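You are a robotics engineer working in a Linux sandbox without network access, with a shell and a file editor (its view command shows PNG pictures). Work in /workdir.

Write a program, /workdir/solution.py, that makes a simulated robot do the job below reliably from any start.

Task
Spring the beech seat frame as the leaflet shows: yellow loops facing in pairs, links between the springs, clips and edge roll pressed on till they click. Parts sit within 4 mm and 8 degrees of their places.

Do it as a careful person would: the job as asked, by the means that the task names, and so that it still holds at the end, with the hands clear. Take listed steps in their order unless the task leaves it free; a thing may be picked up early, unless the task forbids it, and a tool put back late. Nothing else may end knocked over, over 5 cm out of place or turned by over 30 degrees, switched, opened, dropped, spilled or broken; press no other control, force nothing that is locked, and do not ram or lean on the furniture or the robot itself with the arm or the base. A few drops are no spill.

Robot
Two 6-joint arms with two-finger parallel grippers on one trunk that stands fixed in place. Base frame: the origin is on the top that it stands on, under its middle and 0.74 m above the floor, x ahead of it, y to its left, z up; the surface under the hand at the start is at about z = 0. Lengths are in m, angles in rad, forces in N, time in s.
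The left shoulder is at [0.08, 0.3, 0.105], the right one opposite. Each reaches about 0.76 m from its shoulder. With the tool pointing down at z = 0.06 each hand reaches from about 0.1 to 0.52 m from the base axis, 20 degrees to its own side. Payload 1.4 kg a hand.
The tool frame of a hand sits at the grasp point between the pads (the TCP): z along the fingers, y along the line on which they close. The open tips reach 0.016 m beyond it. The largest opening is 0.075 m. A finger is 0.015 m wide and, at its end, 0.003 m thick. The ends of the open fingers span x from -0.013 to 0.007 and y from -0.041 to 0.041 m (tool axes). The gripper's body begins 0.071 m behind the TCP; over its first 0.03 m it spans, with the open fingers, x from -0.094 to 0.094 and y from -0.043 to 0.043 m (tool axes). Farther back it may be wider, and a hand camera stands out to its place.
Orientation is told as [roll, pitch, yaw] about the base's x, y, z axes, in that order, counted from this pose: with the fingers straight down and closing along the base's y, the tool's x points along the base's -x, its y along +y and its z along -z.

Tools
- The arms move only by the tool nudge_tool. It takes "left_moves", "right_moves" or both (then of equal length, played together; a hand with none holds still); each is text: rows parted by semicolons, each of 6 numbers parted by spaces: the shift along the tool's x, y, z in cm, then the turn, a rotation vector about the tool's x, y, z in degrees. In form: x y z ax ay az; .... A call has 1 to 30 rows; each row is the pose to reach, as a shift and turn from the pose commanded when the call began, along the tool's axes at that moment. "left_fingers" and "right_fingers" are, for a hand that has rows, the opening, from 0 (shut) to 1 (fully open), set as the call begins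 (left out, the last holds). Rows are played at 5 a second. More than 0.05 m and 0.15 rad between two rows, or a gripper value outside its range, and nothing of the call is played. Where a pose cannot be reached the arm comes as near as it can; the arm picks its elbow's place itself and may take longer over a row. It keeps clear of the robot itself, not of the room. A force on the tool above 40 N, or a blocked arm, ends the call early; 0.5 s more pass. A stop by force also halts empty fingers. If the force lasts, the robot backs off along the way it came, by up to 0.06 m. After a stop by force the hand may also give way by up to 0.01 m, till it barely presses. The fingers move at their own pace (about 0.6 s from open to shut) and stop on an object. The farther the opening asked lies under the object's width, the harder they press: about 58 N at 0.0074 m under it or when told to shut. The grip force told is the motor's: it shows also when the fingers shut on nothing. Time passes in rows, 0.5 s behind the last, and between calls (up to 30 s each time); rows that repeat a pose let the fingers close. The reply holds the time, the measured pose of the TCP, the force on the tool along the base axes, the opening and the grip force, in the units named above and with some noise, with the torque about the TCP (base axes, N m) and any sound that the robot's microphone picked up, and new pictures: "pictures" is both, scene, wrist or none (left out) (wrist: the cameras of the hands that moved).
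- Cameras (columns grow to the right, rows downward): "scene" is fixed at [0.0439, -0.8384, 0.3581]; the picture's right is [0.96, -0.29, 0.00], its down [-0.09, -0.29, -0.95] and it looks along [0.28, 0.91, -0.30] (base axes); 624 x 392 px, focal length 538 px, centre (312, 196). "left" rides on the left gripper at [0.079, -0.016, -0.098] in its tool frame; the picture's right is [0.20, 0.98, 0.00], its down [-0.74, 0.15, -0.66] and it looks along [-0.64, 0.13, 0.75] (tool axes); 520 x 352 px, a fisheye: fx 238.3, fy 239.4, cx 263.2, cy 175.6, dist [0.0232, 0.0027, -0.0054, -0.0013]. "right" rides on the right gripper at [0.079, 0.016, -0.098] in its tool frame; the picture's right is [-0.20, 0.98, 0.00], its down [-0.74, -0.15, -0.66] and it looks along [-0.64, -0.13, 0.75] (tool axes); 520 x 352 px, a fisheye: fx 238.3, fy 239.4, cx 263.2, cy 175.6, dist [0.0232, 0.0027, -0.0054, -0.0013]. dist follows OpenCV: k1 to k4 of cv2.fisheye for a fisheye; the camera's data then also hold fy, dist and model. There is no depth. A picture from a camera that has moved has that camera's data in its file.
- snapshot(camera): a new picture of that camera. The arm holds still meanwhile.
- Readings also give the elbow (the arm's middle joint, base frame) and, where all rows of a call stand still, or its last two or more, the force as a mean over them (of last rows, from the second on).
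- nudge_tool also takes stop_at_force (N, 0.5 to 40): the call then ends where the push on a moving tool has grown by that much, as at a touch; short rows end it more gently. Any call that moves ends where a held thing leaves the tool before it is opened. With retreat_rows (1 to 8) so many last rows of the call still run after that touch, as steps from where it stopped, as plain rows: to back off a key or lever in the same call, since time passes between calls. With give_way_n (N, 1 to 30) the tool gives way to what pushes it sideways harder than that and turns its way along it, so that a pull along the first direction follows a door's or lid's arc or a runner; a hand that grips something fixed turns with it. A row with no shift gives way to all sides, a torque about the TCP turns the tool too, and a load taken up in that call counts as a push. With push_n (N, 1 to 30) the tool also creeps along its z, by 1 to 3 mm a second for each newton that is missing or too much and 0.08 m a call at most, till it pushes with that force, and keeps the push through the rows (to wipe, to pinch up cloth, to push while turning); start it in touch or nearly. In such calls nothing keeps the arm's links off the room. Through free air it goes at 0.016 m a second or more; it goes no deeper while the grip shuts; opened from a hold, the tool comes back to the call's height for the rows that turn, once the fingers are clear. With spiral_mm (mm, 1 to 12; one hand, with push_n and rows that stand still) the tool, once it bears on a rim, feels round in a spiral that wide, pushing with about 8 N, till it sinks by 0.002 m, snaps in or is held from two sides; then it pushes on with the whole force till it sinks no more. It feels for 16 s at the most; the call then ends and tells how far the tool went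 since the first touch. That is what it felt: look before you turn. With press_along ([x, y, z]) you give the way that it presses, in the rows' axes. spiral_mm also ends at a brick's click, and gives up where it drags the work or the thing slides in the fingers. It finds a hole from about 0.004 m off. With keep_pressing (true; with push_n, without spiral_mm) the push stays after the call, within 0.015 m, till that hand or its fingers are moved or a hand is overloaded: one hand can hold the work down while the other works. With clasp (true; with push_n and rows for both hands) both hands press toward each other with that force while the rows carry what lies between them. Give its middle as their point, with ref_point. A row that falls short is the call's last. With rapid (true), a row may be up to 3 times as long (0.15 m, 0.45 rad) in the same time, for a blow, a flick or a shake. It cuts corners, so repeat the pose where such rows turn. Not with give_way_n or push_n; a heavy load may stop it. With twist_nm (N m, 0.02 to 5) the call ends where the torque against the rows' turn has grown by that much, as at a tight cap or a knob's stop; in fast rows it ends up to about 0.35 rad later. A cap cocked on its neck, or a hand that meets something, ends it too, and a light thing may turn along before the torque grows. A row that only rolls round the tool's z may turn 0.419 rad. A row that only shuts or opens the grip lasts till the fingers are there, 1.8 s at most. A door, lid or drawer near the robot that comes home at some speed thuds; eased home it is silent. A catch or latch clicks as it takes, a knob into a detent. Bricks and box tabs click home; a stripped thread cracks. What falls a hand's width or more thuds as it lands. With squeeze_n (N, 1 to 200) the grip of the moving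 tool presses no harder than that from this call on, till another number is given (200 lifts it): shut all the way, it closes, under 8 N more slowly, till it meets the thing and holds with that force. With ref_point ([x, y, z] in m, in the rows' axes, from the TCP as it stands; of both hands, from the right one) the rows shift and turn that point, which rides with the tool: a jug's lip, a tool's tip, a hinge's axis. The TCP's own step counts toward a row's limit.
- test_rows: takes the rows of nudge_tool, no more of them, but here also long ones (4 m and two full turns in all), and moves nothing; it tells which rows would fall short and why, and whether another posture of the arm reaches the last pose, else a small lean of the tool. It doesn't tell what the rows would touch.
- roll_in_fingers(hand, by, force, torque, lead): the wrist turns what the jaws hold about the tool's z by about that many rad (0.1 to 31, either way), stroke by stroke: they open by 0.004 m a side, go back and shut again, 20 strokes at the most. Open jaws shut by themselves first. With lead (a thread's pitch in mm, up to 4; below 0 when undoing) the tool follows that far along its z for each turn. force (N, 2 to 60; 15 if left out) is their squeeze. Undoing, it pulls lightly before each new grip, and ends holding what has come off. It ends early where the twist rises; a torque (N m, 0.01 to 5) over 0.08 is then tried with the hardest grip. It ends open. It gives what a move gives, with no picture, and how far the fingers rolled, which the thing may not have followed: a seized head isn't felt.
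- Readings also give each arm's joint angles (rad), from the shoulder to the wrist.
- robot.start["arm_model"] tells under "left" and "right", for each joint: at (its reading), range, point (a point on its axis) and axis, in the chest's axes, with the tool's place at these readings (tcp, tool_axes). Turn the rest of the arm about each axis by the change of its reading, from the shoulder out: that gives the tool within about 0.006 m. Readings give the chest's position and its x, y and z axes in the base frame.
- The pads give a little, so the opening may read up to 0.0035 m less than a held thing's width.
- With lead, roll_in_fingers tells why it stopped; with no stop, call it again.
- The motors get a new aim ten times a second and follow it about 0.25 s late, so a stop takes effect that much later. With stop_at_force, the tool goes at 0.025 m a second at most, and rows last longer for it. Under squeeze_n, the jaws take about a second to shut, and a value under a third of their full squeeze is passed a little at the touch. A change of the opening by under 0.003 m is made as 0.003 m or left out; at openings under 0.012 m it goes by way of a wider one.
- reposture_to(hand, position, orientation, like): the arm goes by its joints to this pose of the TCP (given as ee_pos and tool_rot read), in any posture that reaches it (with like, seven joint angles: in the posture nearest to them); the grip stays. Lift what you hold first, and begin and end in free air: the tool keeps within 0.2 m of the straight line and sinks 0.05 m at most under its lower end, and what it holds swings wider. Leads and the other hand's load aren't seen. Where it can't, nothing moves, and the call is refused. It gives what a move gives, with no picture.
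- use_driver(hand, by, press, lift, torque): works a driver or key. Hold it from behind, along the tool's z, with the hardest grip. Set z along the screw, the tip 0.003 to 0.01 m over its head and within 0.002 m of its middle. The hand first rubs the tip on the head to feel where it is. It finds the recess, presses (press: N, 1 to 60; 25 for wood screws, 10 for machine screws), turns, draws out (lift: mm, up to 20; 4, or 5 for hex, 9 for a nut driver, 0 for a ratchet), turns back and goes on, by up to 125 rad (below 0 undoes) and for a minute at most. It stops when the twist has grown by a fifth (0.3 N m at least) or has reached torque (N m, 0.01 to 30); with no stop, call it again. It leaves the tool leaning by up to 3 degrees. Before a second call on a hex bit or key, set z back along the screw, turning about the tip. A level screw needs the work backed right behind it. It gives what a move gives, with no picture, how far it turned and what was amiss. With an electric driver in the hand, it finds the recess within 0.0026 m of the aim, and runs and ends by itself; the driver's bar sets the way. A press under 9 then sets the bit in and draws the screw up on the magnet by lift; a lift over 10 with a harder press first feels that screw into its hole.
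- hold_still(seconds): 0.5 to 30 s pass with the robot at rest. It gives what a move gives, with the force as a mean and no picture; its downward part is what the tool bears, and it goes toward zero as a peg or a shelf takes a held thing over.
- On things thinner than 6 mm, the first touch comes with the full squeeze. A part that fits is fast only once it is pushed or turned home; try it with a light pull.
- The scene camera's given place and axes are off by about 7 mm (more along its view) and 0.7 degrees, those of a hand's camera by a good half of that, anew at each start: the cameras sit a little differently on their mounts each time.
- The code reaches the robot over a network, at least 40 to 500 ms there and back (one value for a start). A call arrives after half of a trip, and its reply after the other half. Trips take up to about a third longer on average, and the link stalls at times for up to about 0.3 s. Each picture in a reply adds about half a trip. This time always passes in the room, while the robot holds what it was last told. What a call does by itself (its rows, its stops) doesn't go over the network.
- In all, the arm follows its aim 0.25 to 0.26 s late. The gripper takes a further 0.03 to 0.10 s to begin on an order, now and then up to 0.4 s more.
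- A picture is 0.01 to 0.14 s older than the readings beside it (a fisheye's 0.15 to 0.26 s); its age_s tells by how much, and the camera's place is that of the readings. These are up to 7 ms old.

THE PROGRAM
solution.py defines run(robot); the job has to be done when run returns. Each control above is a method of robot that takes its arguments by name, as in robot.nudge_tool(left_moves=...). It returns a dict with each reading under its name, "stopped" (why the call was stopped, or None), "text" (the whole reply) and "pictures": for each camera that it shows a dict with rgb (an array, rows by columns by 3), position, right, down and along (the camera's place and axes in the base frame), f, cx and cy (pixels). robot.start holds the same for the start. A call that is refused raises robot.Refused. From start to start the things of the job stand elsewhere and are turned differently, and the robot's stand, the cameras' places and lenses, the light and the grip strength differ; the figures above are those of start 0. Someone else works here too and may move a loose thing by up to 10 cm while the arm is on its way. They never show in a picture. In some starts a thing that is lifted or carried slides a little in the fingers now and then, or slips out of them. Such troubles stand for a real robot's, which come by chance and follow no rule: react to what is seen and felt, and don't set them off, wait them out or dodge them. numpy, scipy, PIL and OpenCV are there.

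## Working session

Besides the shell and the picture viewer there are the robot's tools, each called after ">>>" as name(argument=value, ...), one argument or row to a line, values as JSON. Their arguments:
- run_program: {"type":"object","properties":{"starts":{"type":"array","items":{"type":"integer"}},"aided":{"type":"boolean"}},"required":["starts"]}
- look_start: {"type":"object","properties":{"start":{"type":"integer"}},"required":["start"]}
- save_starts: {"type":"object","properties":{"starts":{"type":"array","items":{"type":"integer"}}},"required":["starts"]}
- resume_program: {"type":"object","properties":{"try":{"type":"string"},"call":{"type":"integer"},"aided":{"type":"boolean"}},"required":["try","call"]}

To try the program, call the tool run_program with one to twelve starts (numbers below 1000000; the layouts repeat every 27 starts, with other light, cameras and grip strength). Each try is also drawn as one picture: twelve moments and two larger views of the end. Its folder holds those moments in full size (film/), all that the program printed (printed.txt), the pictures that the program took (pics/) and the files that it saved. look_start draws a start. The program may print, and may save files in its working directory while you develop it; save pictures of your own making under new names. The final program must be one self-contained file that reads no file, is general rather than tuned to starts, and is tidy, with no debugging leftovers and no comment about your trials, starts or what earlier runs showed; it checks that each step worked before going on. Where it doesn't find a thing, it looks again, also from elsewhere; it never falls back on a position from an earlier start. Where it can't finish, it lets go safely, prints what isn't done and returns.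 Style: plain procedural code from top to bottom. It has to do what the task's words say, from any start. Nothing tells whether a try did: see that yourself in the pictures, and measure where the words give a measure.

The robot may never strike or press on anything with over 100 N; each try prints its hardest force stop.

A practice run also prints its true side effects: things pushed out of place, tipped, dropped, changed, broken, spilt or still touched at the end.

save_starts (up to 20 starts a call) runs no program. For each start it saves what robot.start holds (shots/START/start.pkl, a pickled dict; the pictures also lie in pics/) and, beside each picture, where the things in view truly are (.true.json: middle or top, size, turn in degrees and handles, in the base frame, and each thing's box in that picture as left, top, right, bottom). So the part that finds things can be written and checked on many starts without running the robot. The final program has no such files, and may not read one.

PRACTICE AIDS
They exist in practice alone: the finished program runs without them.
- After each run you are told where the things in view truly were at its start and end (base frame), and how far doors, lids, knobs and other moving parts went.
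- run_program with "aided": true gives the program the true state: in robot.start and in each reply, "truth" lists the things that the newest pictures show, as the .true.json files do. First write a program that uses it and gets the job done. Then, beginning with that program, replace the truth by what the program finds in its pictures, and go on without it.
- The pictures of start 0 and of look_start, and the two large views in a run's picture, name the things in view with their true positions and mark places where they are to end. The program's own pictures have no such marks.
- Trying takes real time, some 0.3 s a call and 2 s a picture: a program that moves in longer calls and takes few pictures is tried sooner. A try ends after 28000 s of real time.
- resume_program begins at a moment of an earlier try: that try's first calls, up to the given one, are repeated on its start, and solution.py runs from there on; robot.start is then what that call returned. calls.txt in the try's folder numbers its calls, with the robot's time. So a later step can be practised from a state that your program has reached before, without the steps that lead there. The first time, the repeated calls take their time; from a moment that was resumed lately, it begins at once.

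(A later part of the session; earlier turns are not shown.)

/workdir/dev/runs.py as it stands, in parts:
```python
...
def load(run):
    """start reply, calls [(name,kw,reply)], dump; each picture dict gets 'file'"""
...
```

View /workdir/runs/029_start65/film.png

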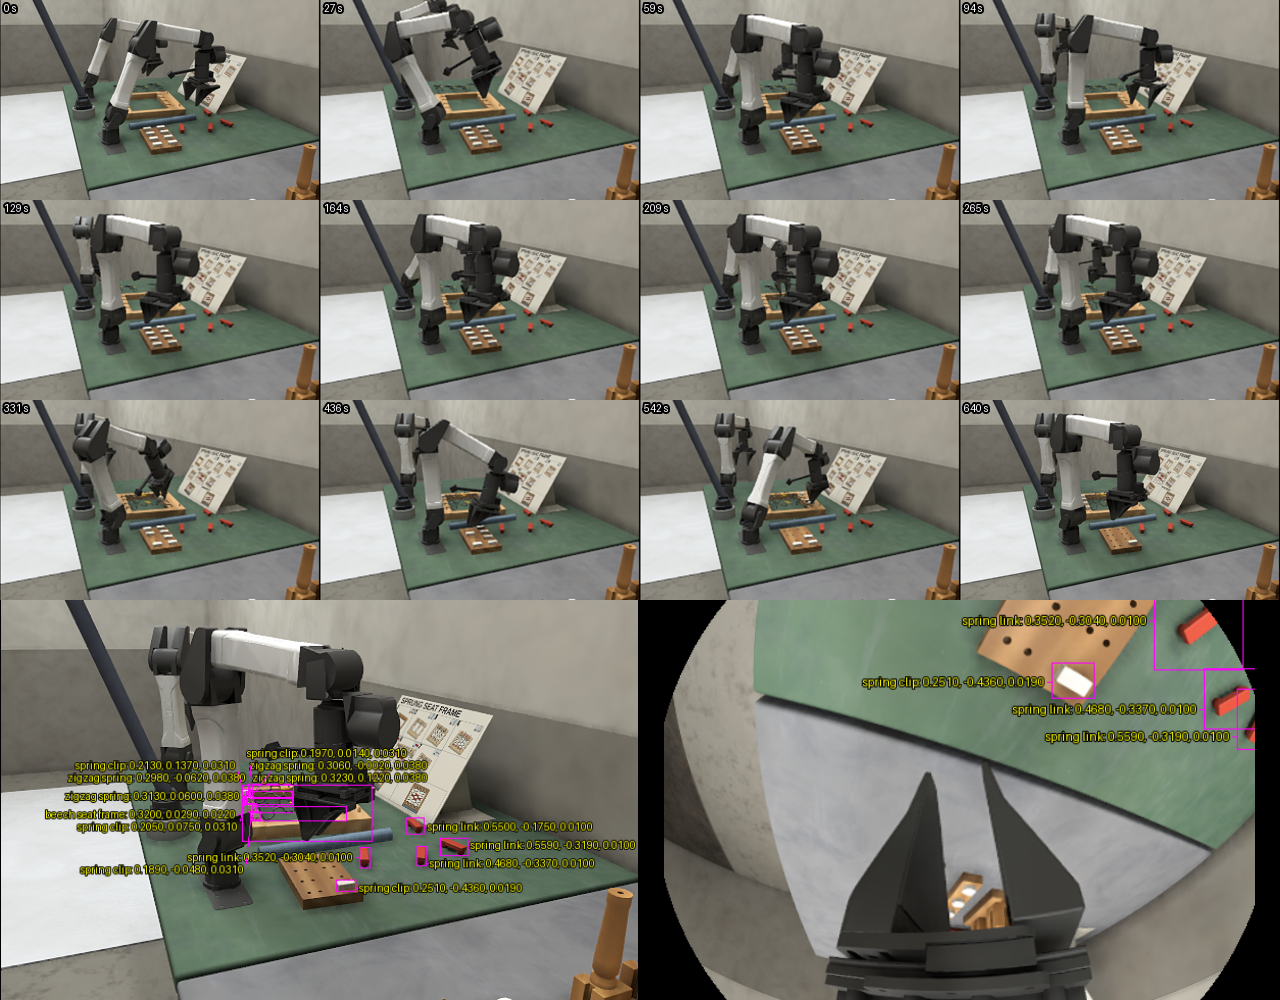

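```bash
cd /workdir && cat src/b_shapes.py src/c_sight.py
```

```text
# ---------------------------------------------------------------- shapes (m)

WIRE = 0.002
FRAME_TOP, POCKET_FLOOR, BOARD_TOP = 0.032, 0.0275, 0.020
POCKETS = (-0.093, -0.031, 0.031, 0.093)
SPRING_END, PEG_X, PEG_Y = 0.11025, 0.110, -0.146


def box(x0, x1, y0, y1, z0, z1):
    return np.array([(x, y, z) for x in (x0, x1) for y in (y0, y1) for z in (z0, z1)])


def ring(x, y, z, radius):
    angles = np.arange(20) * np.pi / 10
    return np.c_[x + radius * np.cos(angles), y + radius * np.sin(angles), np.full(20, z)]


def rounded_box(x, y, z0, z1, radius):
    ball = np.concatenate([ring(0, 0, radius * np.sin(a), radius * np.cos(a))[::2] for a in np.linspace(-1.5, 1.5, 7)])
    core = box(radius - x, x - radius, radius - y, y - radius, z0 + radius, z1 - radius)
    return (core[:, None] + ball).reshape(-1, 3)


def border(x, y, z, count=24, middle=0.0):
    """Points round a rectangle of half sizes x and y."""
    corners = np.array([(-x, -y), (x, -y), (x, y), (-x, y), (-x, -y)]) + (0, middle)
    arc = np.r_[0, np.cumsum(length(np.diff(corners, axis=0)))]
    stops = (np.arange(count) + 0.5) * arc[-1] / count
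    return np.c_[np.interp(stops, arc, corners[:, 0]), np.interp(stops, arc, corners[:, 1]), np.full(count, z)]


# A shape is made of convex 'pieces' or of a bent 'line', and may bear 'details' of other colours. Its 'marks' tell which colour shows where,
# 'key' is the point by whose colour it is first noticed, and 'period' the turn after which it looks the same.
# 'grips' lists the hand's level pose on it, the width held and a penalty; 'tips' is how low the fingers reach on it.

def frame_shape():
    """Origin on the table in the middle of the opening, x along the pocket rails, the pegs at -y."""
    pieces = [box(s * 0.132, s * 0.160, -0.160, 0.140, 0, FRAME_TOP) for s in (-1, 1)]
    lands = np.r_[-0.16, np.add.outer(POCKETS, (-0.0235, 0.0235)).ravel(), 0.16].reshape(-1, 2)
    holes = []
    for s, outer in ((-1, 0.160), (1, 0.140)):
        pieces += [box(-0.16, 0.16, s * 0.09, s * outer, 0, POCKET_FLOOR),
                   box(-0.16, 0.16, s * 0.1138, s * outer, 0, FRAME_TOP)]
        pieces += [box(x0, x1, s * 0.09, s * 0.115, 0.02, FRAME_TOP) for x0, x1 in lands]
        holes += [(ring(x, s * (SPRING_END + y), z, 0.0032), 'hole')
                  for x in POCKETS for y, z in ((-0.01, POCKET_FLOOR), (0.01, FRAME_TOP))]
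    pieces += [np.r_[ring(x, PEG_Y, FRAME_TOP, 0.004), ring(x, PEG_Y, 0.043, 0.004)] for x in (-PEG_X, PEG_X)]
    marks = dict(wood=np.r_[border(0.152, 0.142, FRAME_TOP, 32, -0.01), border(0.14, 0.098, 0.03, 32)],
                 table=np.r_[border(0.18, 0.17, 0.016, 32, -0.01), border(0.112, 0.07, 0.016)])
    return dict(name='frame', colour='wood', pieces=pieces, details=holes, marks=marks, period=2 * np.pi,
                key=('wood', (0, 0, FRAME_TOP)), area=0.006, scatter=0.07, tips=0.014,
                grips=[(flat(x, y, np.pi / 2), 0.028, 10 * abs(y + 0.01)) for x in (-0.146, 0.146) for y in (-0.055, -0.01, 0.035)])


def board_shape():
    """The board that holds the clips: origin on the table under its middle, y along it."""
    marks = dict(wood=np.r_[border(0.05, 0.084, BOARD_TOP), border(0.002, 0.08, BOARD_TOP, 8)],
                 table=border(0.069, 0.104, 0.01))
    return dict(name='board', colour='wood', pieces=[box(-0.055, 0.055, -0.09, 0.09, 0, BOARD_TOP)], marks=marks,
                period=np.pi, key=('wood', (0, 0, BOARD_TOP)), area=0.003, scatter=0.03)


def spring_shape():
    """Origin under its middle, y along it, the yellow loop at +x."""
    pitch, radius, arm = 0.0245, 0.01225, 0.0076
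    angles = np.linspace(-np.pi / 2, np.pi / 2, 14)
    line = [(-0.018, -SPRING_END)]
    for loop in range(-4, 5):
        side = 1 - 2 * (loop % 2)
        line += [(side * (arm + radius * np.cos(a)), loop * pitch + radius * np.sin(a)) for a in angles]
    line = np.array(line + [(-0.018, SPRING_END)])
    arc = np.r_[0, np.cumsum(length(np.diff(line, axis=0)))]
    x, y = (np.interp(np.linspace(0, arc[-1], 200), arc, column) for column in line.T)
    line = np.c_[x, y, np.interp(np.abs(y), (0.041, 0.049, 0.0735, 0.086), (0.0186, 0.0168, 0.0059, WIRE))]
    marks = dict(wire=line[::3], yellow=line[96:104], table=line[::11] * (-1, 1, 1) * (0.4, 1, 1))
    grips = [(shift(out * (1 - 2 * (loop % 2)), loop * pitch), 0.0285, abs(loop) + 300 * out) for loop in (0, -1, 1) for out in (0, 0.004)]
    return dict(name='spring', colour='wire', line=line, marks=marks, period=2 * np.pi,
                key=('yellow', (0.016, 0, 0.0186)), area=0.00003, scatter=0.002,
                count=4, grips=grips, tips=0.010, entry=0.0045, clicks=False)


def clip_shape():
    """Origin in the middle of its body's underside, x along it."""
    pins = [np.r_[ring(x, 0, 0.001, 0.0027), ring(x, 0, -0.011, 0.0027), ring(x, 0, -0.014, 0.0012)] for x in (-0.01, 0.01)]
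    return dict(name='clip', colour='white', pieces=[rounded_box(0.016, 0.008, 0, 0.012, 0.0018)] + pins, period=np.pi,
                count=8, grips=[(shift(), 0.016, 0), (turn(2, np.pi / 2), 0.032, 0.3)], tips=0.003, entry=0.014, clicks=True)


def link_shape():
    """Origin under its middle, x along it."""
    feet = [np.r_[ring(x, 0, 0.01, 0.008), ring(x, 0, 0.003, 0.008), ring(x, 0, 0, 0.006)] for x in (-0.0226, 0.0226)]
    marks = dict(red=border(0.028, 0.005, 0.017, 16), table=border(0.042, 0.02, 0.01))
    return dict(name='link', colour='red', pieces=[rounded_box(0.032, 0.009, 0.0088, 0.019, 0.002)] + feet, marks=marks,
                period=np.pi, key=('red', (0, 0, 0.015)), area=0.0004, scatter=0.008,
                count=4, grips=[(shift(), 0.018, 0), (turn(2, np.pi / 2), 0.064, 0.8)], tips=0.0105, entry=0.0088, clicks=False)


def roll_shape():
    """Origin in the middle of its underside, x along it."""
    arc = np.linspace(0, np.pi, 13)
    profile = [(-0.0124, 0), (0.0124, 0), *zip(0.0124 * np.cos(arc), 0.016 + 0.009 * np.sin(arc))]
    marks = dict(blue=np.r_[border(0.148, 0.006, 0.015), [(-0.15, 0, 0.015), (0.15, 0, 0.015)] * 3],
                 table=np.r_[border(0.17, 0.027, 0.012), [(-0.168, 0, 0.012), (0.168, 0, 0.012)] * 3])
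    return dict(name='edge roll', colour='blue', pieces=[np.array([(x, y, z) for x in (-0.155, 0.155) for y, z in profile])],
                marks=marks, period=np.pi, key=('blue', (0, 0, 0.015)), area=0.0015, scatter=0.04,
                count=1, grips=[(shift(x), 0.025, 80 * abs(x)) for x in (0, -0.035, 0.035, -0.07, 0.07)], tips=0.005, entry=0.012, clicks=True)


FINGER = 1e-3 * np.array([(15.8, 6.3, 0.2, 2.8, -3.6, 0.1), (4.6, 6.3, 0.2, 4.7, -14.2, 0.1), (-9.5, 6.3, 0.8, 7.2, -26.8, 0.7),
                          (-53.2, 6.3, 3.6, 25.2, -58.7, 2.8), (-64.0, 6.3, 4.5, 25.5, -63.0, 4.5)])
GRIPPER_BODY = dict(pieces=[box(-0.07, 0.007, -0.075, 0.075, -0.095, -0.0635)])


def finger_shape(width, sections=FINGER):
    """Both fingers in the tool's axes, from their three-cornered sections."""
    slices = [[np.array([(x, side * (width / 2 + y), z) for x, y in ((front, inner), (front, outer), (back, heel))])
               for z, front, inner, outer, back, heel in sections] for side in (-1, 1)]
    return dict(colour='dark', pieces=[np.r_[a, b] for finger in slices for a, b in zip(finger, finger[1:])])


FRAME, BOARD, SPRING = frame_shape(), board_shape(), spring_shape()
CLIP, LINK, ROLL = clip_shape(), link_shape(), roll_shape()

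CLIP_BODY = dict(CLIP, pieces=CLIP['pieces'][:1])
BOARD_CLIP = dict(colour='white', pieces=[CLIP['pieces'][0] + BOARD_TOP * UP], key=('white', (0, 0, 0.028)), area=0.0003, scatter=0.005,
                  marks=dict(white=border(0.013, 0.005, 0.029), not_white=border(0.027, 0.019, 0.026)))

SLOTS = [shift(x, y, BOARD_TOP) for x in (-0.028, 0.028) for y in (-0.069, -0.023, 0.023, 0.069)]

# The leaflet's steps: which kind of part goes to which poses on the frame.
STEPS = [(SPRING, [flat(x, 0, 0, POCKET_FLOOR) for x in POCKETS[::2]]),
         (SPRING, [flat(x, 0, np.pi, POCKET_FLOOR) for x in POCKETS[1::2]]),
         (CLIP, [flat(x, y, np.pi / 2, FRAME_TOP) for x in POCKETS for y in (-SPRING_END, SPRING_END)]),
         (LINK, [shift(x, 0, 0.0393) for x in (-0.062, 0.062)]),
         (LINK, [shift(0, y, 0.0393) for y in (-0.0245, 0.0245)]),
         (ROLL, [shift(0, PEG_Y, FRAME_TOP)])]


# ---------------------------------------------------------------- pictures

def ramp(value, low, high):
    return np.clip((value - low) / (high - low), 0, 1)


def colour_classes(rgb):
    """How much each pixel is of each material, judged against the green of the table."""
    logs = np.log(cv2.GaussianBlur(rgb, (0, 0), 0.7) + 4)
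    hue = np.dstack([logs[..., 0] - logs[..., 1], logs[..., 2] - logs[..., 1], logs[..., 1]])
    green = np.array([-0.19, -0.17, 4.7])
    for spread in (0.13, 0.08, 0.06):
        alike = (length(hue[..., :2] - green[:2]) < spread) & (hue[..., 2] > 3.6)
        if alike.sum() > 500:
            green = np.median(hue[alike], axis=0)
    red, blue, light = np.moveaxis(hue - green, -1, 0).astype(np.float32)
    lit = ramp(light, -1.5, -1.1)
    warm = ramp(red - blue, 0.15, 0.4)
    table = ramp(np.hypot(red, blue), 0.2, 0.08) * lit
    lemon = -blue - 1.2 * red
    yellow = ramp(lemon, -0.2, 0.0) * ramp(red, 0.05, 0.2) * ramp(light + 2.5 * np.maximum(lemon, 0), -0.3, 0.0)
    scarlet = ramp(red + 0.5 * blue, 0.45, 0.75)
    sky = ramp(blue - red, 0.03, 0.18) * ramp(blue, 0.08, 0.2) * lit
    steel = cv2.GaussianBlur(np.where(yellow > 0.5, 0.3, np.maximum(blue, -0.2) - 0.16 * light), (0, 0), 0.8)
    streak = cv2.morphologyEx(steel, cv2.MORPH_TOPHAT, cv2.getStructuringElement(cv2.MORPH_ELLIPSE, (15, 15)))
    white = (1 - warm) * (1 - table) * (1 - sky) * ramp(light, -0.6, -0.2)
    return dict(table=table, yellow=yellow, red=scarlet, blue=sky, dark=ramp(light, -0.05, -0.5),
                wood=warm * (1 - scarlet) * (1 - yellow) * lit, white=white, not_white=1 - white,
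                wire=ramp(streak, 0.02, 0.08) * ramp(light - 2 * yellow, 0.3, 0), streak=cv2.GaussianBlur(streak, (0, 0), 1),
                hole=ramp(light, 0.2, -0.5))


def camera_pose(picture):
    pose = shift(*picture['position'])
    u, _, vt = np.linalg.svd(np.array([picture['right'], picture['down'], picture['along']]).T)
    pose[:3, :3] = u @ vt
    return pose


def make_view(picture, camera):
    rgb = picture['rgb'].astype(np.float32)
    return dict(camera=camera, rgb=rgb, colours=colour_classes(rgb), dist=np.array(picture['dist']),
                focal=np.array([picture['f'], picture['fy']]), centre=np.array([picture['cx'], picture['cy']]))


def project(view, points):
    local = (points - view['camera'][:3, 3]) @ view['camera'][:3, :3]
    radius = np.maximum(np.hypot(local[..., 0], local[..., 1]), 1e-9)
    angle = np.arctan2(radius, local[..., 2])
    square = np.minimum(angle, 1.25) ** 2
    bent = angle * (1 + square * np.polyval(view['dist'][::-1], square))
    return local[..., :2] * (bent / radius)[..., None] * view['focal'] + view['centre']


def sample(image, pixels):
    pixels = pixels.astype(np.float32)
    return cv2.remap(image, pixels[..., 0], pixels[..., 1], cv2.INTER_LINEAR)


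# ---------------------------------------------------------------- outlines

def rim(view, corners, spacing=2.5):
    """Points along the silhouette of a convex piece, and their tangents."""
    rays = unit(corners - view['camera'][:3, 3])
    ahead = unit(rays.mean(0))
    across = unit(np.cross(view['camera'][:3, 1], ahead))
    plane = np.c_[rays @ across, rays @ np.cross(ahead, across)] / np.maximum(rays @ ahead, 0.01)[:, None]
    order = cv2.convexHull(plane.astype(np.float32), returnPoints=False)[:, 0]
    order = np.r_[order, order[0]]
    arc = np.r_[0, np.cumsum(length(np.diff(rays[order], axis=0)))]
    count = max(8, int(arc[-1] * view['focal'][0] / spacing))
    stops = (np.arange(count) + 0.5) * arc[-1] / count
    leg = np.searchsorted(arc, stops) - 1
    tangents = corners[order[leg + 1]] - corners[order[leg]]
    share = (stops - arc[leg]) / (arc[leg + 1] - arc[leg])
    return corners[order[leg]] + tangents * share[:, None], unit(tangents)


def paint(mask, view, shape, pose):
    """Mark the pixels that a shape covers."""
    for corners in shape.get('pieces', ()):
        loop = project(view, rim(view, apply(pose, corners), 2.0)[0])
        cv2.fillPoly(mask, [np.round(loop * 16).astype(np.int32)], 1, shift=4)
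    if 'line' in shape:
        line = apply(pose, shape['line'])
        thick = int(2 * WIRE * view['focal'][0] / length(line - view['camera'][:3, 3]).min() + 1)
        cv2.polylines(mask, [np.round(project(view, line) * 16).astype(np.int32)], False, 1, min(thick, 30), shift=4)
    return mask


def blank(view):
    return np.zeros(view['rgb'].shape[:2], np.uint8)


def blind_spot(view, tool, width):
    """Pixels outside the lens's circle or taken up by the hand."""
    rows, columns = np.indices(view['rgb'].shape[:2])
    mask = (np.hypot(columns - view['centre'][0], rows - view['centre'][1]) > 1.07 * view['focal'][0]).astype(np.uint8)
    return paint(paint(mask, view, GRIPPER_BODY, tool), view, finger_shape(width), tool)


def clear_pixels(view, covers=()):
    """Where neither the lens's rim, the hand, nor one of the given things is in the way."""
    mask = view['blind'].copy()
    for shape, pose in covers:
        paint(mask, view, shape, pose)
    return 1 - cv2.dilate(mask, np.ones((5, 5), np.uint8))


def edge_model(view, shape, pose, clear, reach):
    """Visible edge points of a shape: place, pixel, outward normal and material. Holes are left out while the search is wide."""
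    groups = []
    if 'line' in shape:
        line = apply(pose, shape['line'])
        groups.append(((line, unit(np.gradient(line, axis=0))), 'streak'))
    groups += [(rim(view, apply(pose, corners)), shape['colour']) for corners in shape.get('pieces', ())]
    groups += [(rim(view, apply(pose, corners), 1.8), colour) for corners, colour in shape.get('details', ())
               if colour != 'hole' or reach <= 4]
    points = np.concatenate([edge[0] for edge, _ in groups])
    tangents = np.concatenate([edge[1] for edge, _ in groups])
    colours = np.concatenate([[colour] * len(edge[0]) for edge, colour in groups])
    pixels = project(view, points)
    along = unit(project(view, points + 1e-5 * tangents) - pixels)
    normals = np.c_[along[:, 1], -along[:, 0]]
    keep = sample(clear.astype(np.float32), pixels[None])[0] > 0.9
    if len(shape.get('pieces', ())) > 1:
        own = paint(blank(view), view, shape, pose).astype(np.float32)
        keep &= (sample(own, (pixels + 1.7 * normals)[None])[0] < 0.3) | (colours != shape['colour'])
    return points[keep], pixels[keep], normals[keep], colours[keep]


def find_edges(view, pixels, normals, colours, reach, clear):
    """Offset along each normal to where the material ends, or to the middle of a wire, and how plain that is."""
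    steps = np.arange(-reach - 2, reach + 2.1, 0.5)
    probes = pixels[:, None] + normals[:, None] * steps[:, None]
    profile = sample(view['rgb'], probes)
    material = np.zeros(probes.shape[:2], np.float32)
    for colour in set(colours):
        material[colours == colour] = sample(view['colours'][colour], probes[colours == colour])
    slope = length(profile[:, 5:-3] - profile[:, 3:-5])
    drop = np.clip(material[:, :-8] - material[:, 8:], 0, 1)
    wire = colours == 'streak'
    slope[wire], drop[wire] = 200 * material[wire, 4:-4], ramp(material[wire, 4:-4], 0.03, 0.12)
    drop *= sample(clear.astype(np.float32), probes)[:, 4:-4]
    steps = steps[4:-4]
    peaks = (slope[:, 1:-1] >= slope[:, :-2]) & (slope[:, 1:-1] >= slope[:, 2:])
    plain = (np.minimum(slope / 15, 1) * drop)[:, 1:-1] * peaks
    best = np.argmax(plain * np.sqrt(slope[:, 1:-1]) / (1 + (steps[1:-1] / reach) ** 2), axis=1)
    rows = np.arange(len(best))
    before, at, after = (slope[rows, best + k] for k in range(3))
    offset = steps[best + 1] + 0.25 * np.clip((after - before) / np.maximum(2 * at - before - after, 1e-3), -1, 1)
    return offset, ramp(plain[rows, best], 0.12, 0.4)


def fit(views, shape, guess, spread, covers=(), reaches=(9, 6, 4, 3, 2, 2), about=None):
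    """Refine a pose on the shape's edges.

    spread holds the guess's uncertainty (three shifts, three turns) in the axes of the pose 'about'.
    Returns the pose, how many edge points were expected and seen, their ratio, and the covariance in those axes.
    """
    about = guess if about is None else about
    local, spread = inv(about) @ guess, np.array(spread)
    clears = [clear_pixels(view, covers) for view in views]
    nudges = [from_vector(1e-5 * row) for row in np.eye(6)]
    change = np.zeros(6)
    for reach in reaches:
        base = about @ from_vector(change)
        slopes, offsets, weights = [], [], []
        for view, clear in zip(views, clears):
            points, pixels, normals, colours = edge_model(view, shape, base @ local, clear, reach)
            if len(points) < 3:
                continue
            offset, weight = find_edges(view, pixels, normals, colours, reach, clear)
            moved = np.array([project(view, apply(base @ nudge @ inv(base), points)) for nudge in nudges])
            slopes.append(np.einsum('knd,nd->nk', moved - pixels, normals) / 1e-5 * spread)
            offsets.append(offset)
            weights.append(weight)
        if not slopes:
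            return dict(pose=guess, expected=0, seen=0, share=0.0, covariance=np.diag(spread ** 2))
        slopes, offsets, weights = (np.concatenate(x) for x in (slopes, offsets, weights))
        step = np.zeros(6)
        for scale in np.geomspace(reach / 1.5, reach / 5, 4):
            weight = weights / (1 + ((offsets - slopes @ step) / scale) ** 2) / max(1.0, reach / 3) ** 2
            information = slopes.T * weight @ slopes + np.eye(6)
            step = np.linalg.solve(information, slopes.T * weight @ offsets - change / spread)
        change = to_vector(from_vector(change) @ from_vector(step * spread))
    seen = np.sum((np.abs(offsets - slopes @ step) < 1.0) & (weights > 0.3))
    return dict(pose=about @ from_vector(change) @ local, expected=len(offsets), seen=seen, share=seen / len(offsets),
                covariance=np.linalg.inv(information) * np.outer(spread, spread))


# ---------------------------------------------------------------- searching

CELL, MAP_CORNER = 0.003, np.array([-0.1, -0.81])
MAP_POINTS = MAP_CORNER + CELL * np.stack(np.meshgrid(np.arange(300), np.arange(540)), axis=-1)
RANDOM = np.random.default_rng(0)


def evidence(view, colour):
    """1 where a colour shows, -1 where another does, 0 where the picture tells nothing."""
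    return (2 * view['colours'][colour] - 1) * (1 - view['blind']).astype(np.float32)


def overhead(view, colour, height):
    """The evidence for a colour on a level plane, as a map."""
    return sample(evidence(view, colour), project(view, np.dstack([MAP_POINTS, np.full(MAP_POINTS.shape[:2], height)])))


def spots(view, shape):
    """Middles of the patches that have a shape's key colour."""
    colour, key = shape['key']
    _, _, stats, middles = cv2.connectedComponentsWithStats((overhead(view, colour, key[2]) > 0).astype(np.uint8))
    return MAP_CORNER + CELL * middles[1:][stats[1:, cv2.CC_STAT_AREA] * CELL ** 2 > shape['area']]


def best_match(view, shape, spot):
    """The level pose near a spot that agrees best with a shape's marks, and its score up to 1."""
    images = {colour: cv2.GaussianBlur(evidence(view, colour), (0, 0), 0.7) for colour in shape['marks']}
    key, scatter = np.array(shape['key'][1]) * (1, 1, 0), np.array([shape['scatter'], shape['scatter'], 0.2])
    tries = np.c_[spot + scatter[:2] * RANDOM.normal(size=(1500, 2)), RANDOM.uniform(-np.pi, np.pi, 1500)]
    for shrink in (0.5, 0.25, 0.12, 0.06, 0.03):
        heading, scores = np.exp(1j * tries[:, 2:]), 0
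        for colour, marks in shape['marks'].items():
            places = (marks - key)[:, :2] @ (1, 1j) * heading + tries[:, :1] + 1j * tries[:, 1:2]
            points = np.dstack([places.real, places.imag, np.broadcast_to(marks[:, 2], places.shape)])
            scores = scores + sample(images[colour], project(view, points)).mean(1) / len(images)
        best = tries[np.argsort(-scores)[:25]]
        tries = np.r_[best, np.repeat(best, 20, axis=0) + shrink * scatter * RANDOM.normal(size=(500, 3))]
    return flat(*best[0]) @ shift(*-key), scores.max()
```

```bash
cd /workdir && cp -r src tmp/src_v6 && cat dev/rec.py dev/env.py dev/onlyroll.py; cat src/a_geom.py | sed -n 1,119p
```

```text
# ---- dev recorder (never part of the final program)
import pickle as _pk, builtins as _bi, traceback as _tb, copy as _cp
_LOG = open('log.txt', 'w')
DUMP = dict(views=[])
def log(*a):
    with np.printoptions(precision=4, suppress=True, linewidth=200):
        _bi.print('[%d]' % len(_CALLS), *a, file=_LOG, flush=True)
_CALLS = []
def _strip(r):
    r = dict(r)
    r['pictures'] = {c: {k: v for k, v in p.items() if k != 'rgb'} for c, p in r.get('pictures', {}).items()}
    return r
def _state():
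    return _cp.deepcopy((BELIEF, ARMS_light(), [dict(p, shape=p['shape']['name']) for p in PARTS], WORLD['board']))
def ARMS_light(): return {s: {k: v for k, v in a.items() if k != 'held'} for s, a in ARMS.items()}
class _Rec:
    def __init__(s, robot):
        s._r = robot; s.start = robot.start; s.Refused = robot.Refused
    def __getattr__(s, name):
        def call(**kw):
            if name == 'snapshot': DUMP['views'].append((len(_CALLS) + 1, _state()))
            try:
                r = getattr(s._r, name)(**kw)
            except s._r.Refused as e:
                _CALLS.append((name, kw, {'refused': str(e)})); log('REFUSED', name, e); raise
            _CALLS.append((name, kw, _strip(r)))
            if name != 'snapshot':
                extra = [l for l in r['text'].split('\n') if not l.startswith(('time', 'left_', 'right_', 'chest', 'left joints', 'right joints'))]
                if extra or r.get('stopped'): log('TEXT', extra, r.get('stopped'))
            return r
        return call
_inner_run = run
def run(robot):
    rec = _Rec(robot)
    try:
        _inner_run(rec)
    except Exception:
        log(_tb.format_exc()); _bi.print('CRASH', _tb.format_exc()[-600:])
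    finally:
        DUMP['end'] = _state(); DUMP['unknown'] = WORLD['unknown']
        if 'cal' in DUMP: del DUMP['cal']
        _pk.dump((_strip(robot.start), _CALLS, DUMP), open('calls.pkl', 'wb'))
import sys,glob,pickle,os,time
sys.path.insert(0,'/workdir/dev'); sys.path.insert(0,'/workdir/tmp')
for _f in sorted(glob.glob('/workdir/src/*.py')): exec(compile(open(_f).read(),_f,'exec'))
from mont import mont
import runs
np.set_printoptions(precision=2,suppress=True,linewidth=200)
def read_pose(r,side):
    pose=shift(*r[side+'_ee_pos']); pose[:3,:3]=Rotation.from_euler('xyz',r[side+'_tool_rot']).as_matrix(); return pose@TOOL_DOWN
def old(run):
    out={}
    for n,c,r,l in pickle.load(open(f'/workdir/runs/{run}/log.pkl','rb')):
        if c!='both': out[n]=dict(r['pictures'][c],side=c,reading=l,truth=r.get('truth'))
    return out
def draw(view,items,crop=(0,0,520,352),s=2,edges=True,gamma=1):
    im=(view['rgb'][crop[1]:crop[3],crop[0]:crop[2],::-1]/255)**gamma*255
    im=cv2.resize(im.astype(np.uint8),None,fx=s,fy=s,interpolation=cv2.INTER_CUBIC)
    for it in items:
        shape,pose=it[:2]; clear=clear_pixels(view,it[2] if len(it)>2 else ())
        P,px,n,c=edge_model(view,shape,pose,clear,True)
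        if len(P)<3: continue
        o,w=find_edges(view,px,n,c,2,clear)
        for p,oo,ww in zip(px,o,w):
            u,v=np.round((p-crop[:2]+.5)*s-.5).astype(int)
            col=(0,255,0) if ww>0.3 and abs(oo)<0.5 else (0,255,255) if ww>0.3 and abs(oo)<1 else (255,0,255) if ww>0.3 else (0,0,255)
            if 0<=u<im.shape[1]-1 and 0<=v<im.shape[0]-1: im[v:v+1+(s>1.4),u:u+1+(s>1.4)]=col
    return im
def mount_of(p,width=0.075):
    M=inv(read_pose(p['reading'],p['side']))@camera_pose(p); v=make_view(p,M); v['blind']=blank(v); v['blind'][245:]=1
    X=fit([v],finger_shape(width),np.eye(4),[.004]*3+[.004]*3,reaches=(16,12,9,6,4,3,2,2),about=M)['pose']; return inv(X)@M
def start_pic(st,h): return dict(st['pictures'][h],side=h,reading=st)
def tview(p,M,T=None):
    T=read_pose(p['reading'],p['side']) if T is None else T
    v=make_view(p,T@M); v['tool']=T; v['blind']=blind_spot(v,T,p['reading'][p['side']+'_grip_width']); return v
def shapefit(make,x,items,sig,reaches=(4,3,2,2,2,2),spread=[.004]*3+[.05]*3):
    """items: [view,pose,covers]; x in mm"""
    from scipy.spatial import cKDTree
    x=np.array(x,float); n=len(x)
    def res(v,X,x,E):
        P,px,nn,c=edge_model(v,make(x*1e-3),X,np.ones((352,520),np.uint8),True); i=cKDTree(px).query(E)[1]; return ((E-px[i])*nn[i]).sum(1)
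    for reach in reaches:
        N=n+6*len(items); H=np.eye(N)*1e-9; g=np.zeros(N); R=[]
        for k,(v,X,cov) in enumerate(items):
            cl=clear_pixels(v,cov); P,px,nn,c=edge_model(v,make(x*1e-3),X,cl,True); o,w=find_edges(v,px,nn,c,reach,cl); E=(px+nn*o[:,None])[w>0.4]
            sl=slice(n+6*k,n+6*k+6); H[sl,sl]+=np.diag(1/np.array(spread)**2)
            if len(E)<10: continue
            r=res(v,X,x,E); J=np.zeros((len(r),N)); R.append(r)
            for j in range(n): d=np.eye(n)[j]*0.3; J[:,j]=(res(v,X,x+d,E)-res(v,X,x-d,E))/0.6
            for j in range(6): d=np.eye(6)[j]*(3e-4 if j<3 else 5e-3); J[:,n+6*k+j]=(res(v,X@from_vector(d),x,E)-res(v,X@from_vector(-d),x,E))/2/d[j]
            w=1/(1+(r/(reach/4))**2); H+=J.T*w@J; g-=J.T*w@r
        H[:n,:n]+=np.diag(1/np.array(sig,float)**2); d=np.linalg.solve(H,g); x=x+d[:n]
        for k,it in enumerate(items): it[1]=it[1]@from_vector(d[n+6*k:n+6*k+6])
    print('fit',x,'+-',np.sqrt(np.diag(np.linalg.inv(H))[:n]),'res',np.median(np.abs(np.concatenate(R)))); return x
def recentre(v,X,mid,colour,rad=45):
    c=project(v,apply(X,np.array(mid))); yy,xx=np.indices((352,520))
    for _ in range(4):
        m=(v['colours'][colour]>0.6)&(np.hypot(xx-c[0],yy-c[1])<rad)&(v['blind']==0); c=np.array([xx[m].mean(),yy[m].mean()])
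    import cam
    d=v['camera'][:3,:3]@cam.ray_c(dict(f=v['focal'][0],fy=v['focal'][1],cx=v['centre'][0],cy=v['centre'][1],dist=v['dist']),c)
    p=apply(X,np.array(mid)); e=v['camera'][:3,3]; return shift(*(e+d*length(p-e)-p))@X

def log(*a): print(*a)
def setup(st):
    for h in SIDES:
        p=start_pic(st,h); p=p if 'rgb' in p else runs.pic(p)
        ARMS[h]['nominal']=inv(read_pose(st,h))@camera_pose(p); ARMS[h]['mount']=mount_of(p)
def cview(p):
    h=p['side']; v=make_view(p,None); v.update(side=h,q=inverse(h,camera_pose(p)@inv(ARMS[h]['nominal']))); aim(v)
    v['blind']=blind_spot(v,v['tool'],p['reading'][h+'_grip_width']); return v
SH={S['name']:S for S in(SPRING,CLIP,LINK,ROLL)}
_R={}
def at(run,call):
    """restore the program's state at the snapshot numbered call (as in log.txt) and give its view"""
    if run not in _R: _R[run]=runs.load(run)
    s,C,D=_R[run]; i,(B,A,P,b)=[x for x in D['views'] if x[0]<=call][-1]
    import copy; B,A,P=copy.deepcopy((B,A,P))
    BELIEF.update(B); WORLD.update(board=b,unknown=D['unknown']); PARTS[:]=[dict(p,shape=SH[p['shape']]) for p in P]
    for h in SIDES: ARMS[h].update(A[h])
    side=C[i-1][1]['camera']; p=runs.pic(C[i-1][2]['pictures'][side])
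    class R:
        def snapshot(s,camera): return dict(pictures={side:p})
    SESSION['robot']=R(); v=look(side); v['call']=i; return v
def label(im,t): cv2.putText(im,str(t),(5,18),0,0.6,(0,255,255),1); return im
STEPS[:] = STEPS[-1:]
from itertools import islice

import cv2
import numpy as np
from scipy.optimize import linear_sum_assignment
from scipy.spatial.transform import Rotation

# ---------------------------------------------------------------- poses

SIDES = ('left', 'right')
UP = np.array([0.0, 0.0, 1.0])


def shift(x=0.0, y=0.0, z=0.0):
    pose = np.eye(4)
    pose[:3, 3] = x, y, z
    return pose


def turn(axis, angle):
    """Rotation about axis 0, 1 or 2."""
    pose = np.eye(4)
    i, j = (axis + 1) % 3, (axis + 2) % 3
    pose[i, i] = pose[j, j] = np.cos(angle)
    pose[j, i] = np.sin(angle)
    pose[i, j] = -pose[j, i]
    return pose


def flat(x, y, yaw, z=0.0):
    return shift(x, y, z) @ turn(2, yaw)


def inv(pose):
    out = np.eye(4)
    out[:3, :3] = pose[:3, :3].T
    out[:3, 3] = -pose[:3, :3].T @ pose[:3, 3]
    return out


def from_vector(v):
    """Pose from a shift and a rotation vector."""
    pose = shift(*v[:3])
    pose[:3, :3] = cv2.Rodrigues(np.array(v[3:], float))[0]
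    return pose


def to_vector(pose):
    return np.r_[pose[:3, 3], Rotation.from_matrix(pose[:3, :3]).as_rotvec()]


def apply(pose, points):
    return points @ pose[:3, :3].T + pose[:3, 3]


def yaw_of(pose):
    return np.arctan2(pose[1, 0], pose[0, 0])


def wrap(angle, period=2 * np.pi):
    return (angle + period / 2) % period - period / 2


def length(v):
    return np.linalg.norm(v, axis=-1)


def unit(v):
    return v / np.maximum(length(v), 1e-12)[..., None]


# ---------------------------------------------------------------- arm kinematics

MIRROR = {'left': -1, 'right': 1}
BASE = {'left': np.array([0.06, 0.3, 0.105]), 'right': np.array([0.06, -0.3, 0.105])}
JOINT_LOW = np.array([-2.583, -1.536, 0.035, -1.536, 0.035, -2.059])
JOINT_HIGH = np.array([3.019, 2.059, 3.054, 1.536, 3.107, 2.059])
UPPER_ARM, FOREARM, ELBOW_BEND = 0.264, np.hypot(0.245, 0.06), np.arctan2(0.06, 0.245)
WRIST_TO_TCP = np.array([0.044, 0.0, 0.166])
TOOL_DOWN = np.diag([-1.0, 1.0, -1.0, 1.0])


def chain(side, q):
    """Point and axis of each joint, and the pose of the TCP."""
    m = MIRROR[side]
    steps = ((BASE[side], 2, m, q[0]), ((0.02, 0, 0), 1, 1, q[1]), ((0, 0, UPPER_ARM), 1, 1, q[2]),
             ((-0.06, 0, 0.245), 1, 1, q[3]), ((0, 0, 0.074), 0, m, q[4] - np.pi / 2), ((0, 0, 0), 2, m, q[5]))
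    pose, points, axes = np.eye(4), [], []
    for offset, axis, sign, angle in steps:
        pose = pose @ shift(*offset) @ turn(axis, sign * angle)
        points.append(pose[:3, 3])
        axes.append(sign * pose[:3, axis])
    return np.array(points), np.array(axes), pose @ shift(*WRIST_TO_TCP)


def forward(side, q):
    return chain(side, q)[2]


def jacobian(side, q):
    points, axes, tcp = chain(side, q)
    return np.c_[np.cross(axes, tcp[:3, 3] - points), axes].T


def inverse(side, tcp):
    """Joint angles for one TCP pose or a stack of them; the elbow comes out straight where the arm is too short."""
    m = MIRROR[side]
    x, y, z = np.moveaxis(tcp[..., :3, 3] - tcp[..., :3, :3] @ WRIST_TO_TCP - BASE[side], -1, 0)
    heading = np.arctan2(y, x)
    cos, sin = np.cos(heading)[..., None], np.sin(heading)[..., None]
    radial, across = cos * tcp[..., 0, :3] + sin * tcp[..., 1, :3], cos * tcp[..., 1, :3] - sin * tcp[..., 0, :3]
    pitch = np.arctan2(radial[..., 2], tcp[..., 2, 2]) % (2 * np.pi)
    out, up = np.hypot(x, y) - 0.02 - 0.074 * np.sin(pitch), z - 0.074 * np.cos(pitch)
    bend = np.arccos(np.clip((out ** 2 + up ** 2 - UPPER_ARM ** 2 - FOREARM ** 2) / (2 * UPPER_ARM * FOREARM), -1, 1))
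    shoulder = np.arctan2(out, up) - np.arctan2(FOREARM * np.sin(bend), UPPER_ARM + FOREARM * np.cos(bend))
    elbow = bend + ELBOW_BEND
    return np.stack([m * heading, shoulder, elbow, pitch - shoulder - elbow,
                     np.pi / 2 - m * np.arcsin(np.clip(across[..., 2], -1, 1)),
                     m * np.arctan2(across[..., 0], across[..., 1])], axis=-1)
```

```bash
cd /workdir && cat > tmp/q1.py <<'E'
import pickle,sys
c=pickle.load(open('runs/029_start65/calls.pkl','rb'))
print(type(c), len(c))
x=c if isinstance(c,list) else None
if x is None: print({k:(type(v),len(v)) for k,v in c.items()})
E
python3 tmp/q1.py; cat dev/fake.py | head -150
```

```text
<class 'tuple'> 3
# offline stand-in: python3 dev/fake.py LAYOUT [events]; events like move:frame:12 (at pick n), drop:3, slip:5
import os,sys,pickle,runpy,time,numpy as np,cv2
from scipy.spatial.transform import Rotation as Ro
lay=int(sys.argv[1]); EV=[e.split(':') for e in sys.argv[2:]]
d='/tmp/fake/%d'%lay; os.makedirs(d,exist_ok=True); os.chdir(d)
g=runpy.run_path('/workdir/solution.py')['run'].__globals__; globals().update({k:v for k,v in g.items() if not k.startswith('_') and k!='run'})
L=pickle.load(open('/workdir/dev/layouts.pkl','rb'))[lay]; rng=np.random.default_rng(lay)
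B=L['clips'][0]@shift(0.028,-0.069,-0.02)
W=dict(frame=L['frame'],board=B,table=np.eye(4))
P=[dict(shape=S,pose=X,on='table') for S,l in((SPRING,L['springs']),(LINK,L['links']),(ROLL,L['roll'])) for X in l]+[dict(shape=CLIP,pose=x,on='board') for x in SLOTS]
COL=dict(wood=(215,180,135),white=(200,205,205),red=(190,60,45),blue=(90,125,165),dark=(45,45,45),hole=(40,30,20))
def at(p): return W[p['on']]@p['pose']
def _margin(q): return np.minimum(np.minimum(q - JOINT_LOW, JOINT_HIGH - q).min(-1), q[..., 2] - ELBOW_BEND - 0.2)
class R:
    Refused=KeyError
    def __init__(s):
        st=pickle.load(open(f'/workdir/shots/{lay}/start.pkl','rb')); s.st=st; s.w={}; s.cmd={}; s.M={}; s.t=0; s.picks=0; s.n=0; s.pics=0
        for h in SIDES: W[h]=s.cmd[h]=read_pose(st,h); s.w[h]=0.075; s.M[h]=inv(W[h])@camera_pose(st['pictures'][h])
        s.start=dict(s.reply(),pictures={h:s.pic(h) for h in SIDES})
    def pic(s,h):
        s.pics+=1; p=s.st['pictures'][h]; C=W[h]@s.M[h]; im=np.zeros((704,1040,3),np.uint8); im[:]=(88,110,92)
        v=dict(camera=C,dist=np.array(p['dist']),focal=2*np.array([p['f'],p['fy']]),centre=2*np.array([p['cx'],p['cy']])+.5)
        def poly(c,col):
            if ((c-C[:3,3])@C[:3,2]).max()<0.01: return
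            cv2.fillPoly(im,[np.round((project(v,rim(v,c,3)[0]))*16).astype(np.int32)],col,shift=4)
        def show(S,X):
            for c in S.get('pieces',()): poly(apply(X,c),COL[S['colour']])
            for c,k in S.get('details',()): poly(apply(X,c),COL[k])
            if 'line' in S:
                l=apply(X,S['line']); px=np.round(project(v,l)*16).astype(int); z=length(l-C[:3,3])
                for i in range(199):
                    if (l[i]-C[:3,3])@C[:3,2]>0.02: cv2.line(im,tuple(px[i]),tuple(px[i+1]),(225,190,50) if 94<=i<105 else (62,65,70),max(1,int(.004*v['focal'][0]/z[i])),shift=4)
        show(FRAME,W['frame']); show(BOARD,W['board'])
        for q in sorted(P,key=lambda q:at(q)[2,3]-0.01*length(at(q)[:3,3]-C[:3,3])):
            show(CLIP_BODY if q['shape'] is CLIP and q['on'] in('frame','board') else q['shape'],at(q))
        show(finger_shape(s.w[h]),W[h])
        im=cv2.GaussianBlur(cv2.resize(im,(520,352),interpolation=cv2.INTER_AREA),(0,0),.7)
        im=np.clip(im+rng.normal(size=im.shape)*2,0,255).astype(np.uint8)
        if os.environ.get('PICS'): cv2.imwrite('%03d.png'%s.n,im[...,::-1])
        return dict(p,rgb=im,position=C[:3,3],right=C[:3,0],down=C[:3,1],along=C[:3,2])
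    def reply(s,heard=None,stopped=None):
        r=dict(stopped=stopped,text='time'+('\nheard: '+heard if heard else ''),pictures={},time=s.t); s.n+=1
        if heard: r['heard']=heard
        for h in SIDES:
            r.update({h+'_ee_pos':W[h][:3,3],h+'_tool_rot':Ro.from_matrix((W[h]@TOOL_DOWN)[:3,:3]).as_euler('xyz'),h+'_grip_width':s.w[h],h+'_grip_force':0,h+'_joint angles':[0]*7,h+'_force':[0,0,0]})
        return r
    def snapshot(s,camera): s.n+=1; return dict(pictures={camera:s.pic(camera)},text='')
    def reposture_to(s,hand,position,orientation,like=None):
        X=shift(*position); X[:3,:3]=Ro.from_euler('xyz',orientation).as_matrix(); W[hand]=s.cmd[hand]=X@TOOL_DOWN; return s.reply()
    def test_rows(s,**k): return s.reply()
    def seat(s,p):
        for S,seats in STEPS:
            for x in seats:
                if S is p['shape']:
                    for y in alike(S,x):
                        e=to_vector(inv(W['frame']@y)@at(p))
                        if length(e[:2])<.012 and abs(e[5])<.3 and e[2]<0.016: return y,length(e[:2])
        return None,1
    def free(s,p,fall=False):
        y,e=s.seat(p)
        if e<0.003: p.update(on='frame',pin=None,pose=y if p.get('home') or not p['shape']['clicks'] else shift(z=.002)@y)
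        else:
            if not fall and at(p)[2,3]>0.006: print('DROPPED',p['shape']['name'],at(p)[:3,3])
            p.update(pose=level(at(p)),on='table')
    def nudge_tool(s,**k):
        heard=stopped=None
        for h in SIDES:
            if h+'_moves' not in k: continue
            held=next((p for p in P if p['on']==h),None); o=k.get(h+'_fingers')
            if o is not None:
                assert 0<=o<=1
                if held and o*.075>s.w[h]: s.free(held); held=None
                if not held:
                    old,s.w[h]=s.w[h],o*.075; s.fr=None; t=apply(inv(W['frame'])@W[h],np.array([0,0,.012]))
                    if o==0 and abs(abs(t[0])-.146)<.006 and abs(t[1])<.1 and t[2]<.028: s.fr=(h,inv(W[h])@W['frame']); s.w[h]=.027
                    for p in P:
                        X=inv(W[h]@shift(0,0,.009))@at(p)
                        for G,w,_ in p['shape']['grips']:
                            mid=apply(X@G,np.array([0,0,p['shape']['tips']+.004]))
                            if o==0 and abs(mid[0])<.012 and abs(mid[2])<.012 and abs(mid[1])<(old-w)/2 and abs((X@G)[1,1])>.9 and not held:
                                pin=s.seat(p)[0] if p['on']=='frame' and p['shape']['clicks'] else None; Y=at(p); a=wrap(np.arctan2(W[h][1,1],W[h][0,1])-np.arctan2((Y@G)[1,1],(Y@G)[0,1]),np.pi); p.update(on='table',pose=Y@G@turn(2,a)@inv(G))
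                                held=p; p.update(pose=shift(0,-mid[1],0)@inv(W[h])@at(p),on=h,pin=pin); s.w[h]=w-.001; s.picks+=1; s.since=0
            rows=np.array([r.split() for r in k[h+'_moves'].split(';')],float)/np.repeat([100,180/np.pi],3); assert len(rows)<=30
            Q=[np.eye(4)]+[from_vector(v) for v in rows]; c0=s.cmd[h]; s.t+=.2*len(rows)+.7
            for a,b in zip(Q,Q[1:]):
                v=to_vector(inv(a)@b); assert length(v[:3])<=0.05 and length(v[3:])<=0.15,v
                W[h]=s.cmd[h]=c0@b
                if getattr(s,'fr',None) and s.fr[0]==h: W['frame']=level(W[h]@s.fr[1])
                if _margin(inverse(h,W[h]))<-0.19: print('LIMIT',h,s.n,inverse(h,W[h]))
                if held and len(rows)>8:
                    if not hasattr(s,'H') or s.H[0]!=(s.picks,): s.H=((s.picks,),relief([(FRAME,W['frame']),(BOARD,W['board'])]+[(p['shape'],at(p)) for p in P if p is not held]))
                    c=clearance(s.H[1],at(held),footprint(held['shape'],0)); v2=to_vector(inv(c0@a)@W[h]); mv=length((c0@a)[:2,3]-W[h][:2,3])
                    if c<0 and mv>0.015: print('SCRAPE',held['shape']['name'],s.n,round(c,3),W[h][:3,3].round(2))
                if held:
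                    y,e=s.seat(held)
                    if held.get('pin') is not None:
                        if at(held)[2,3]<held['pin'][2,3]+0.014: y=held['pin']
                        else: held['pin']=None; heard='pop' if held.get('home') else heard; held['home']=False
                    if y is not None and (at(held)[2,3]<y[2,3]-0.003 or held.get('pin') is not None):
                        if at(held)[2,3]<y[2,3]-.012 and not held.get('home') and held['shape']['clicks']: held['home']=True; heard='snap'
                        held['pin']=y; W[h]=(W['frame']@y)@inv(held['pose'])
                    for e in EV:
                        if e[0] in('drop','slip') and int(e[1])==s.picks and W[h][2,3]>0.1:
                            EV.remove(e); print('event',e,held['shape']['name'])
                            if e[0]=='slip': held['pose']=PAD@from_vector([.002,0,.003,0,.1,0])@inv(PAD)@held['pose']
                            else: s.free(held,True); held=None; s.w[h]=0; stopped='lost'; break
                    if stopped: break
                for p in P:
                    if not held and p['on']=='frame' and p['shape']['clicks'] and not p.get('home') and s.w[h]<.01:
                        tip=apply(inv(at(p))@W[h],np.array([0,0,.016]))
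                        if abs(tip[1])<.01 and abs(tip[0])<np.concatenate(p['shape']['pieces'])[:,0].max() and tip[2]<0: p.update(home=True,pose=shift(z=-.004)@p['pose']); heard='snap'
            for e in EV:
                if e[0]=='pop' and int(e[1])<=s.picks and not held:
                    EV.remove(e); p=[p for p in P if p.get('home')][int(e[2])]; p.update(home=False,pose=shift(z=.002)@p['pose']); heard='pop'; print('event',e)
                if e[0]=='move' and int(e[2])<=s.picks and not held and W[h][2,3]>0.1:
                    EV.remove(e); print('event',e); D=flat(*np.array(e[3:6],float))
                    if e[1] in W: W[e[1]]=shift(*D[:3,3])@W[e[1]]@turn(2,yaw_of(D))
                    else:
                        p=[p for p in P if p['shape']['name'].endswith(e[1]) and p['on']=='table'][-1]; p['pose']=shift(*D[:3,3])@p['pose']@turn(2,yaw_of(D))
        return s.reply(heard,stopped)
t=time.time(); r=R(); g['run'](r)
ok=sum(p['on']=='frame' and (p.get('home') or not p['shape']['clicks']) for p in P)
print('layout',lay,'in place',ok,'of 17; picks',r.picks,'calls',r.n,'pics',r.pics,'sim %.0f s, cpu %.0f s'%(r.t,time.time()-t))Traceback (most recent call last):
  File "/workdir/tmp/q1.py", line 5, in <module>
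    if x is None: print({k:(type(v),len(v)) for k,v in c.items()})
                                                       ^^^^^^^
AttributeError: 'tuple' object has no attribute 'items'
```

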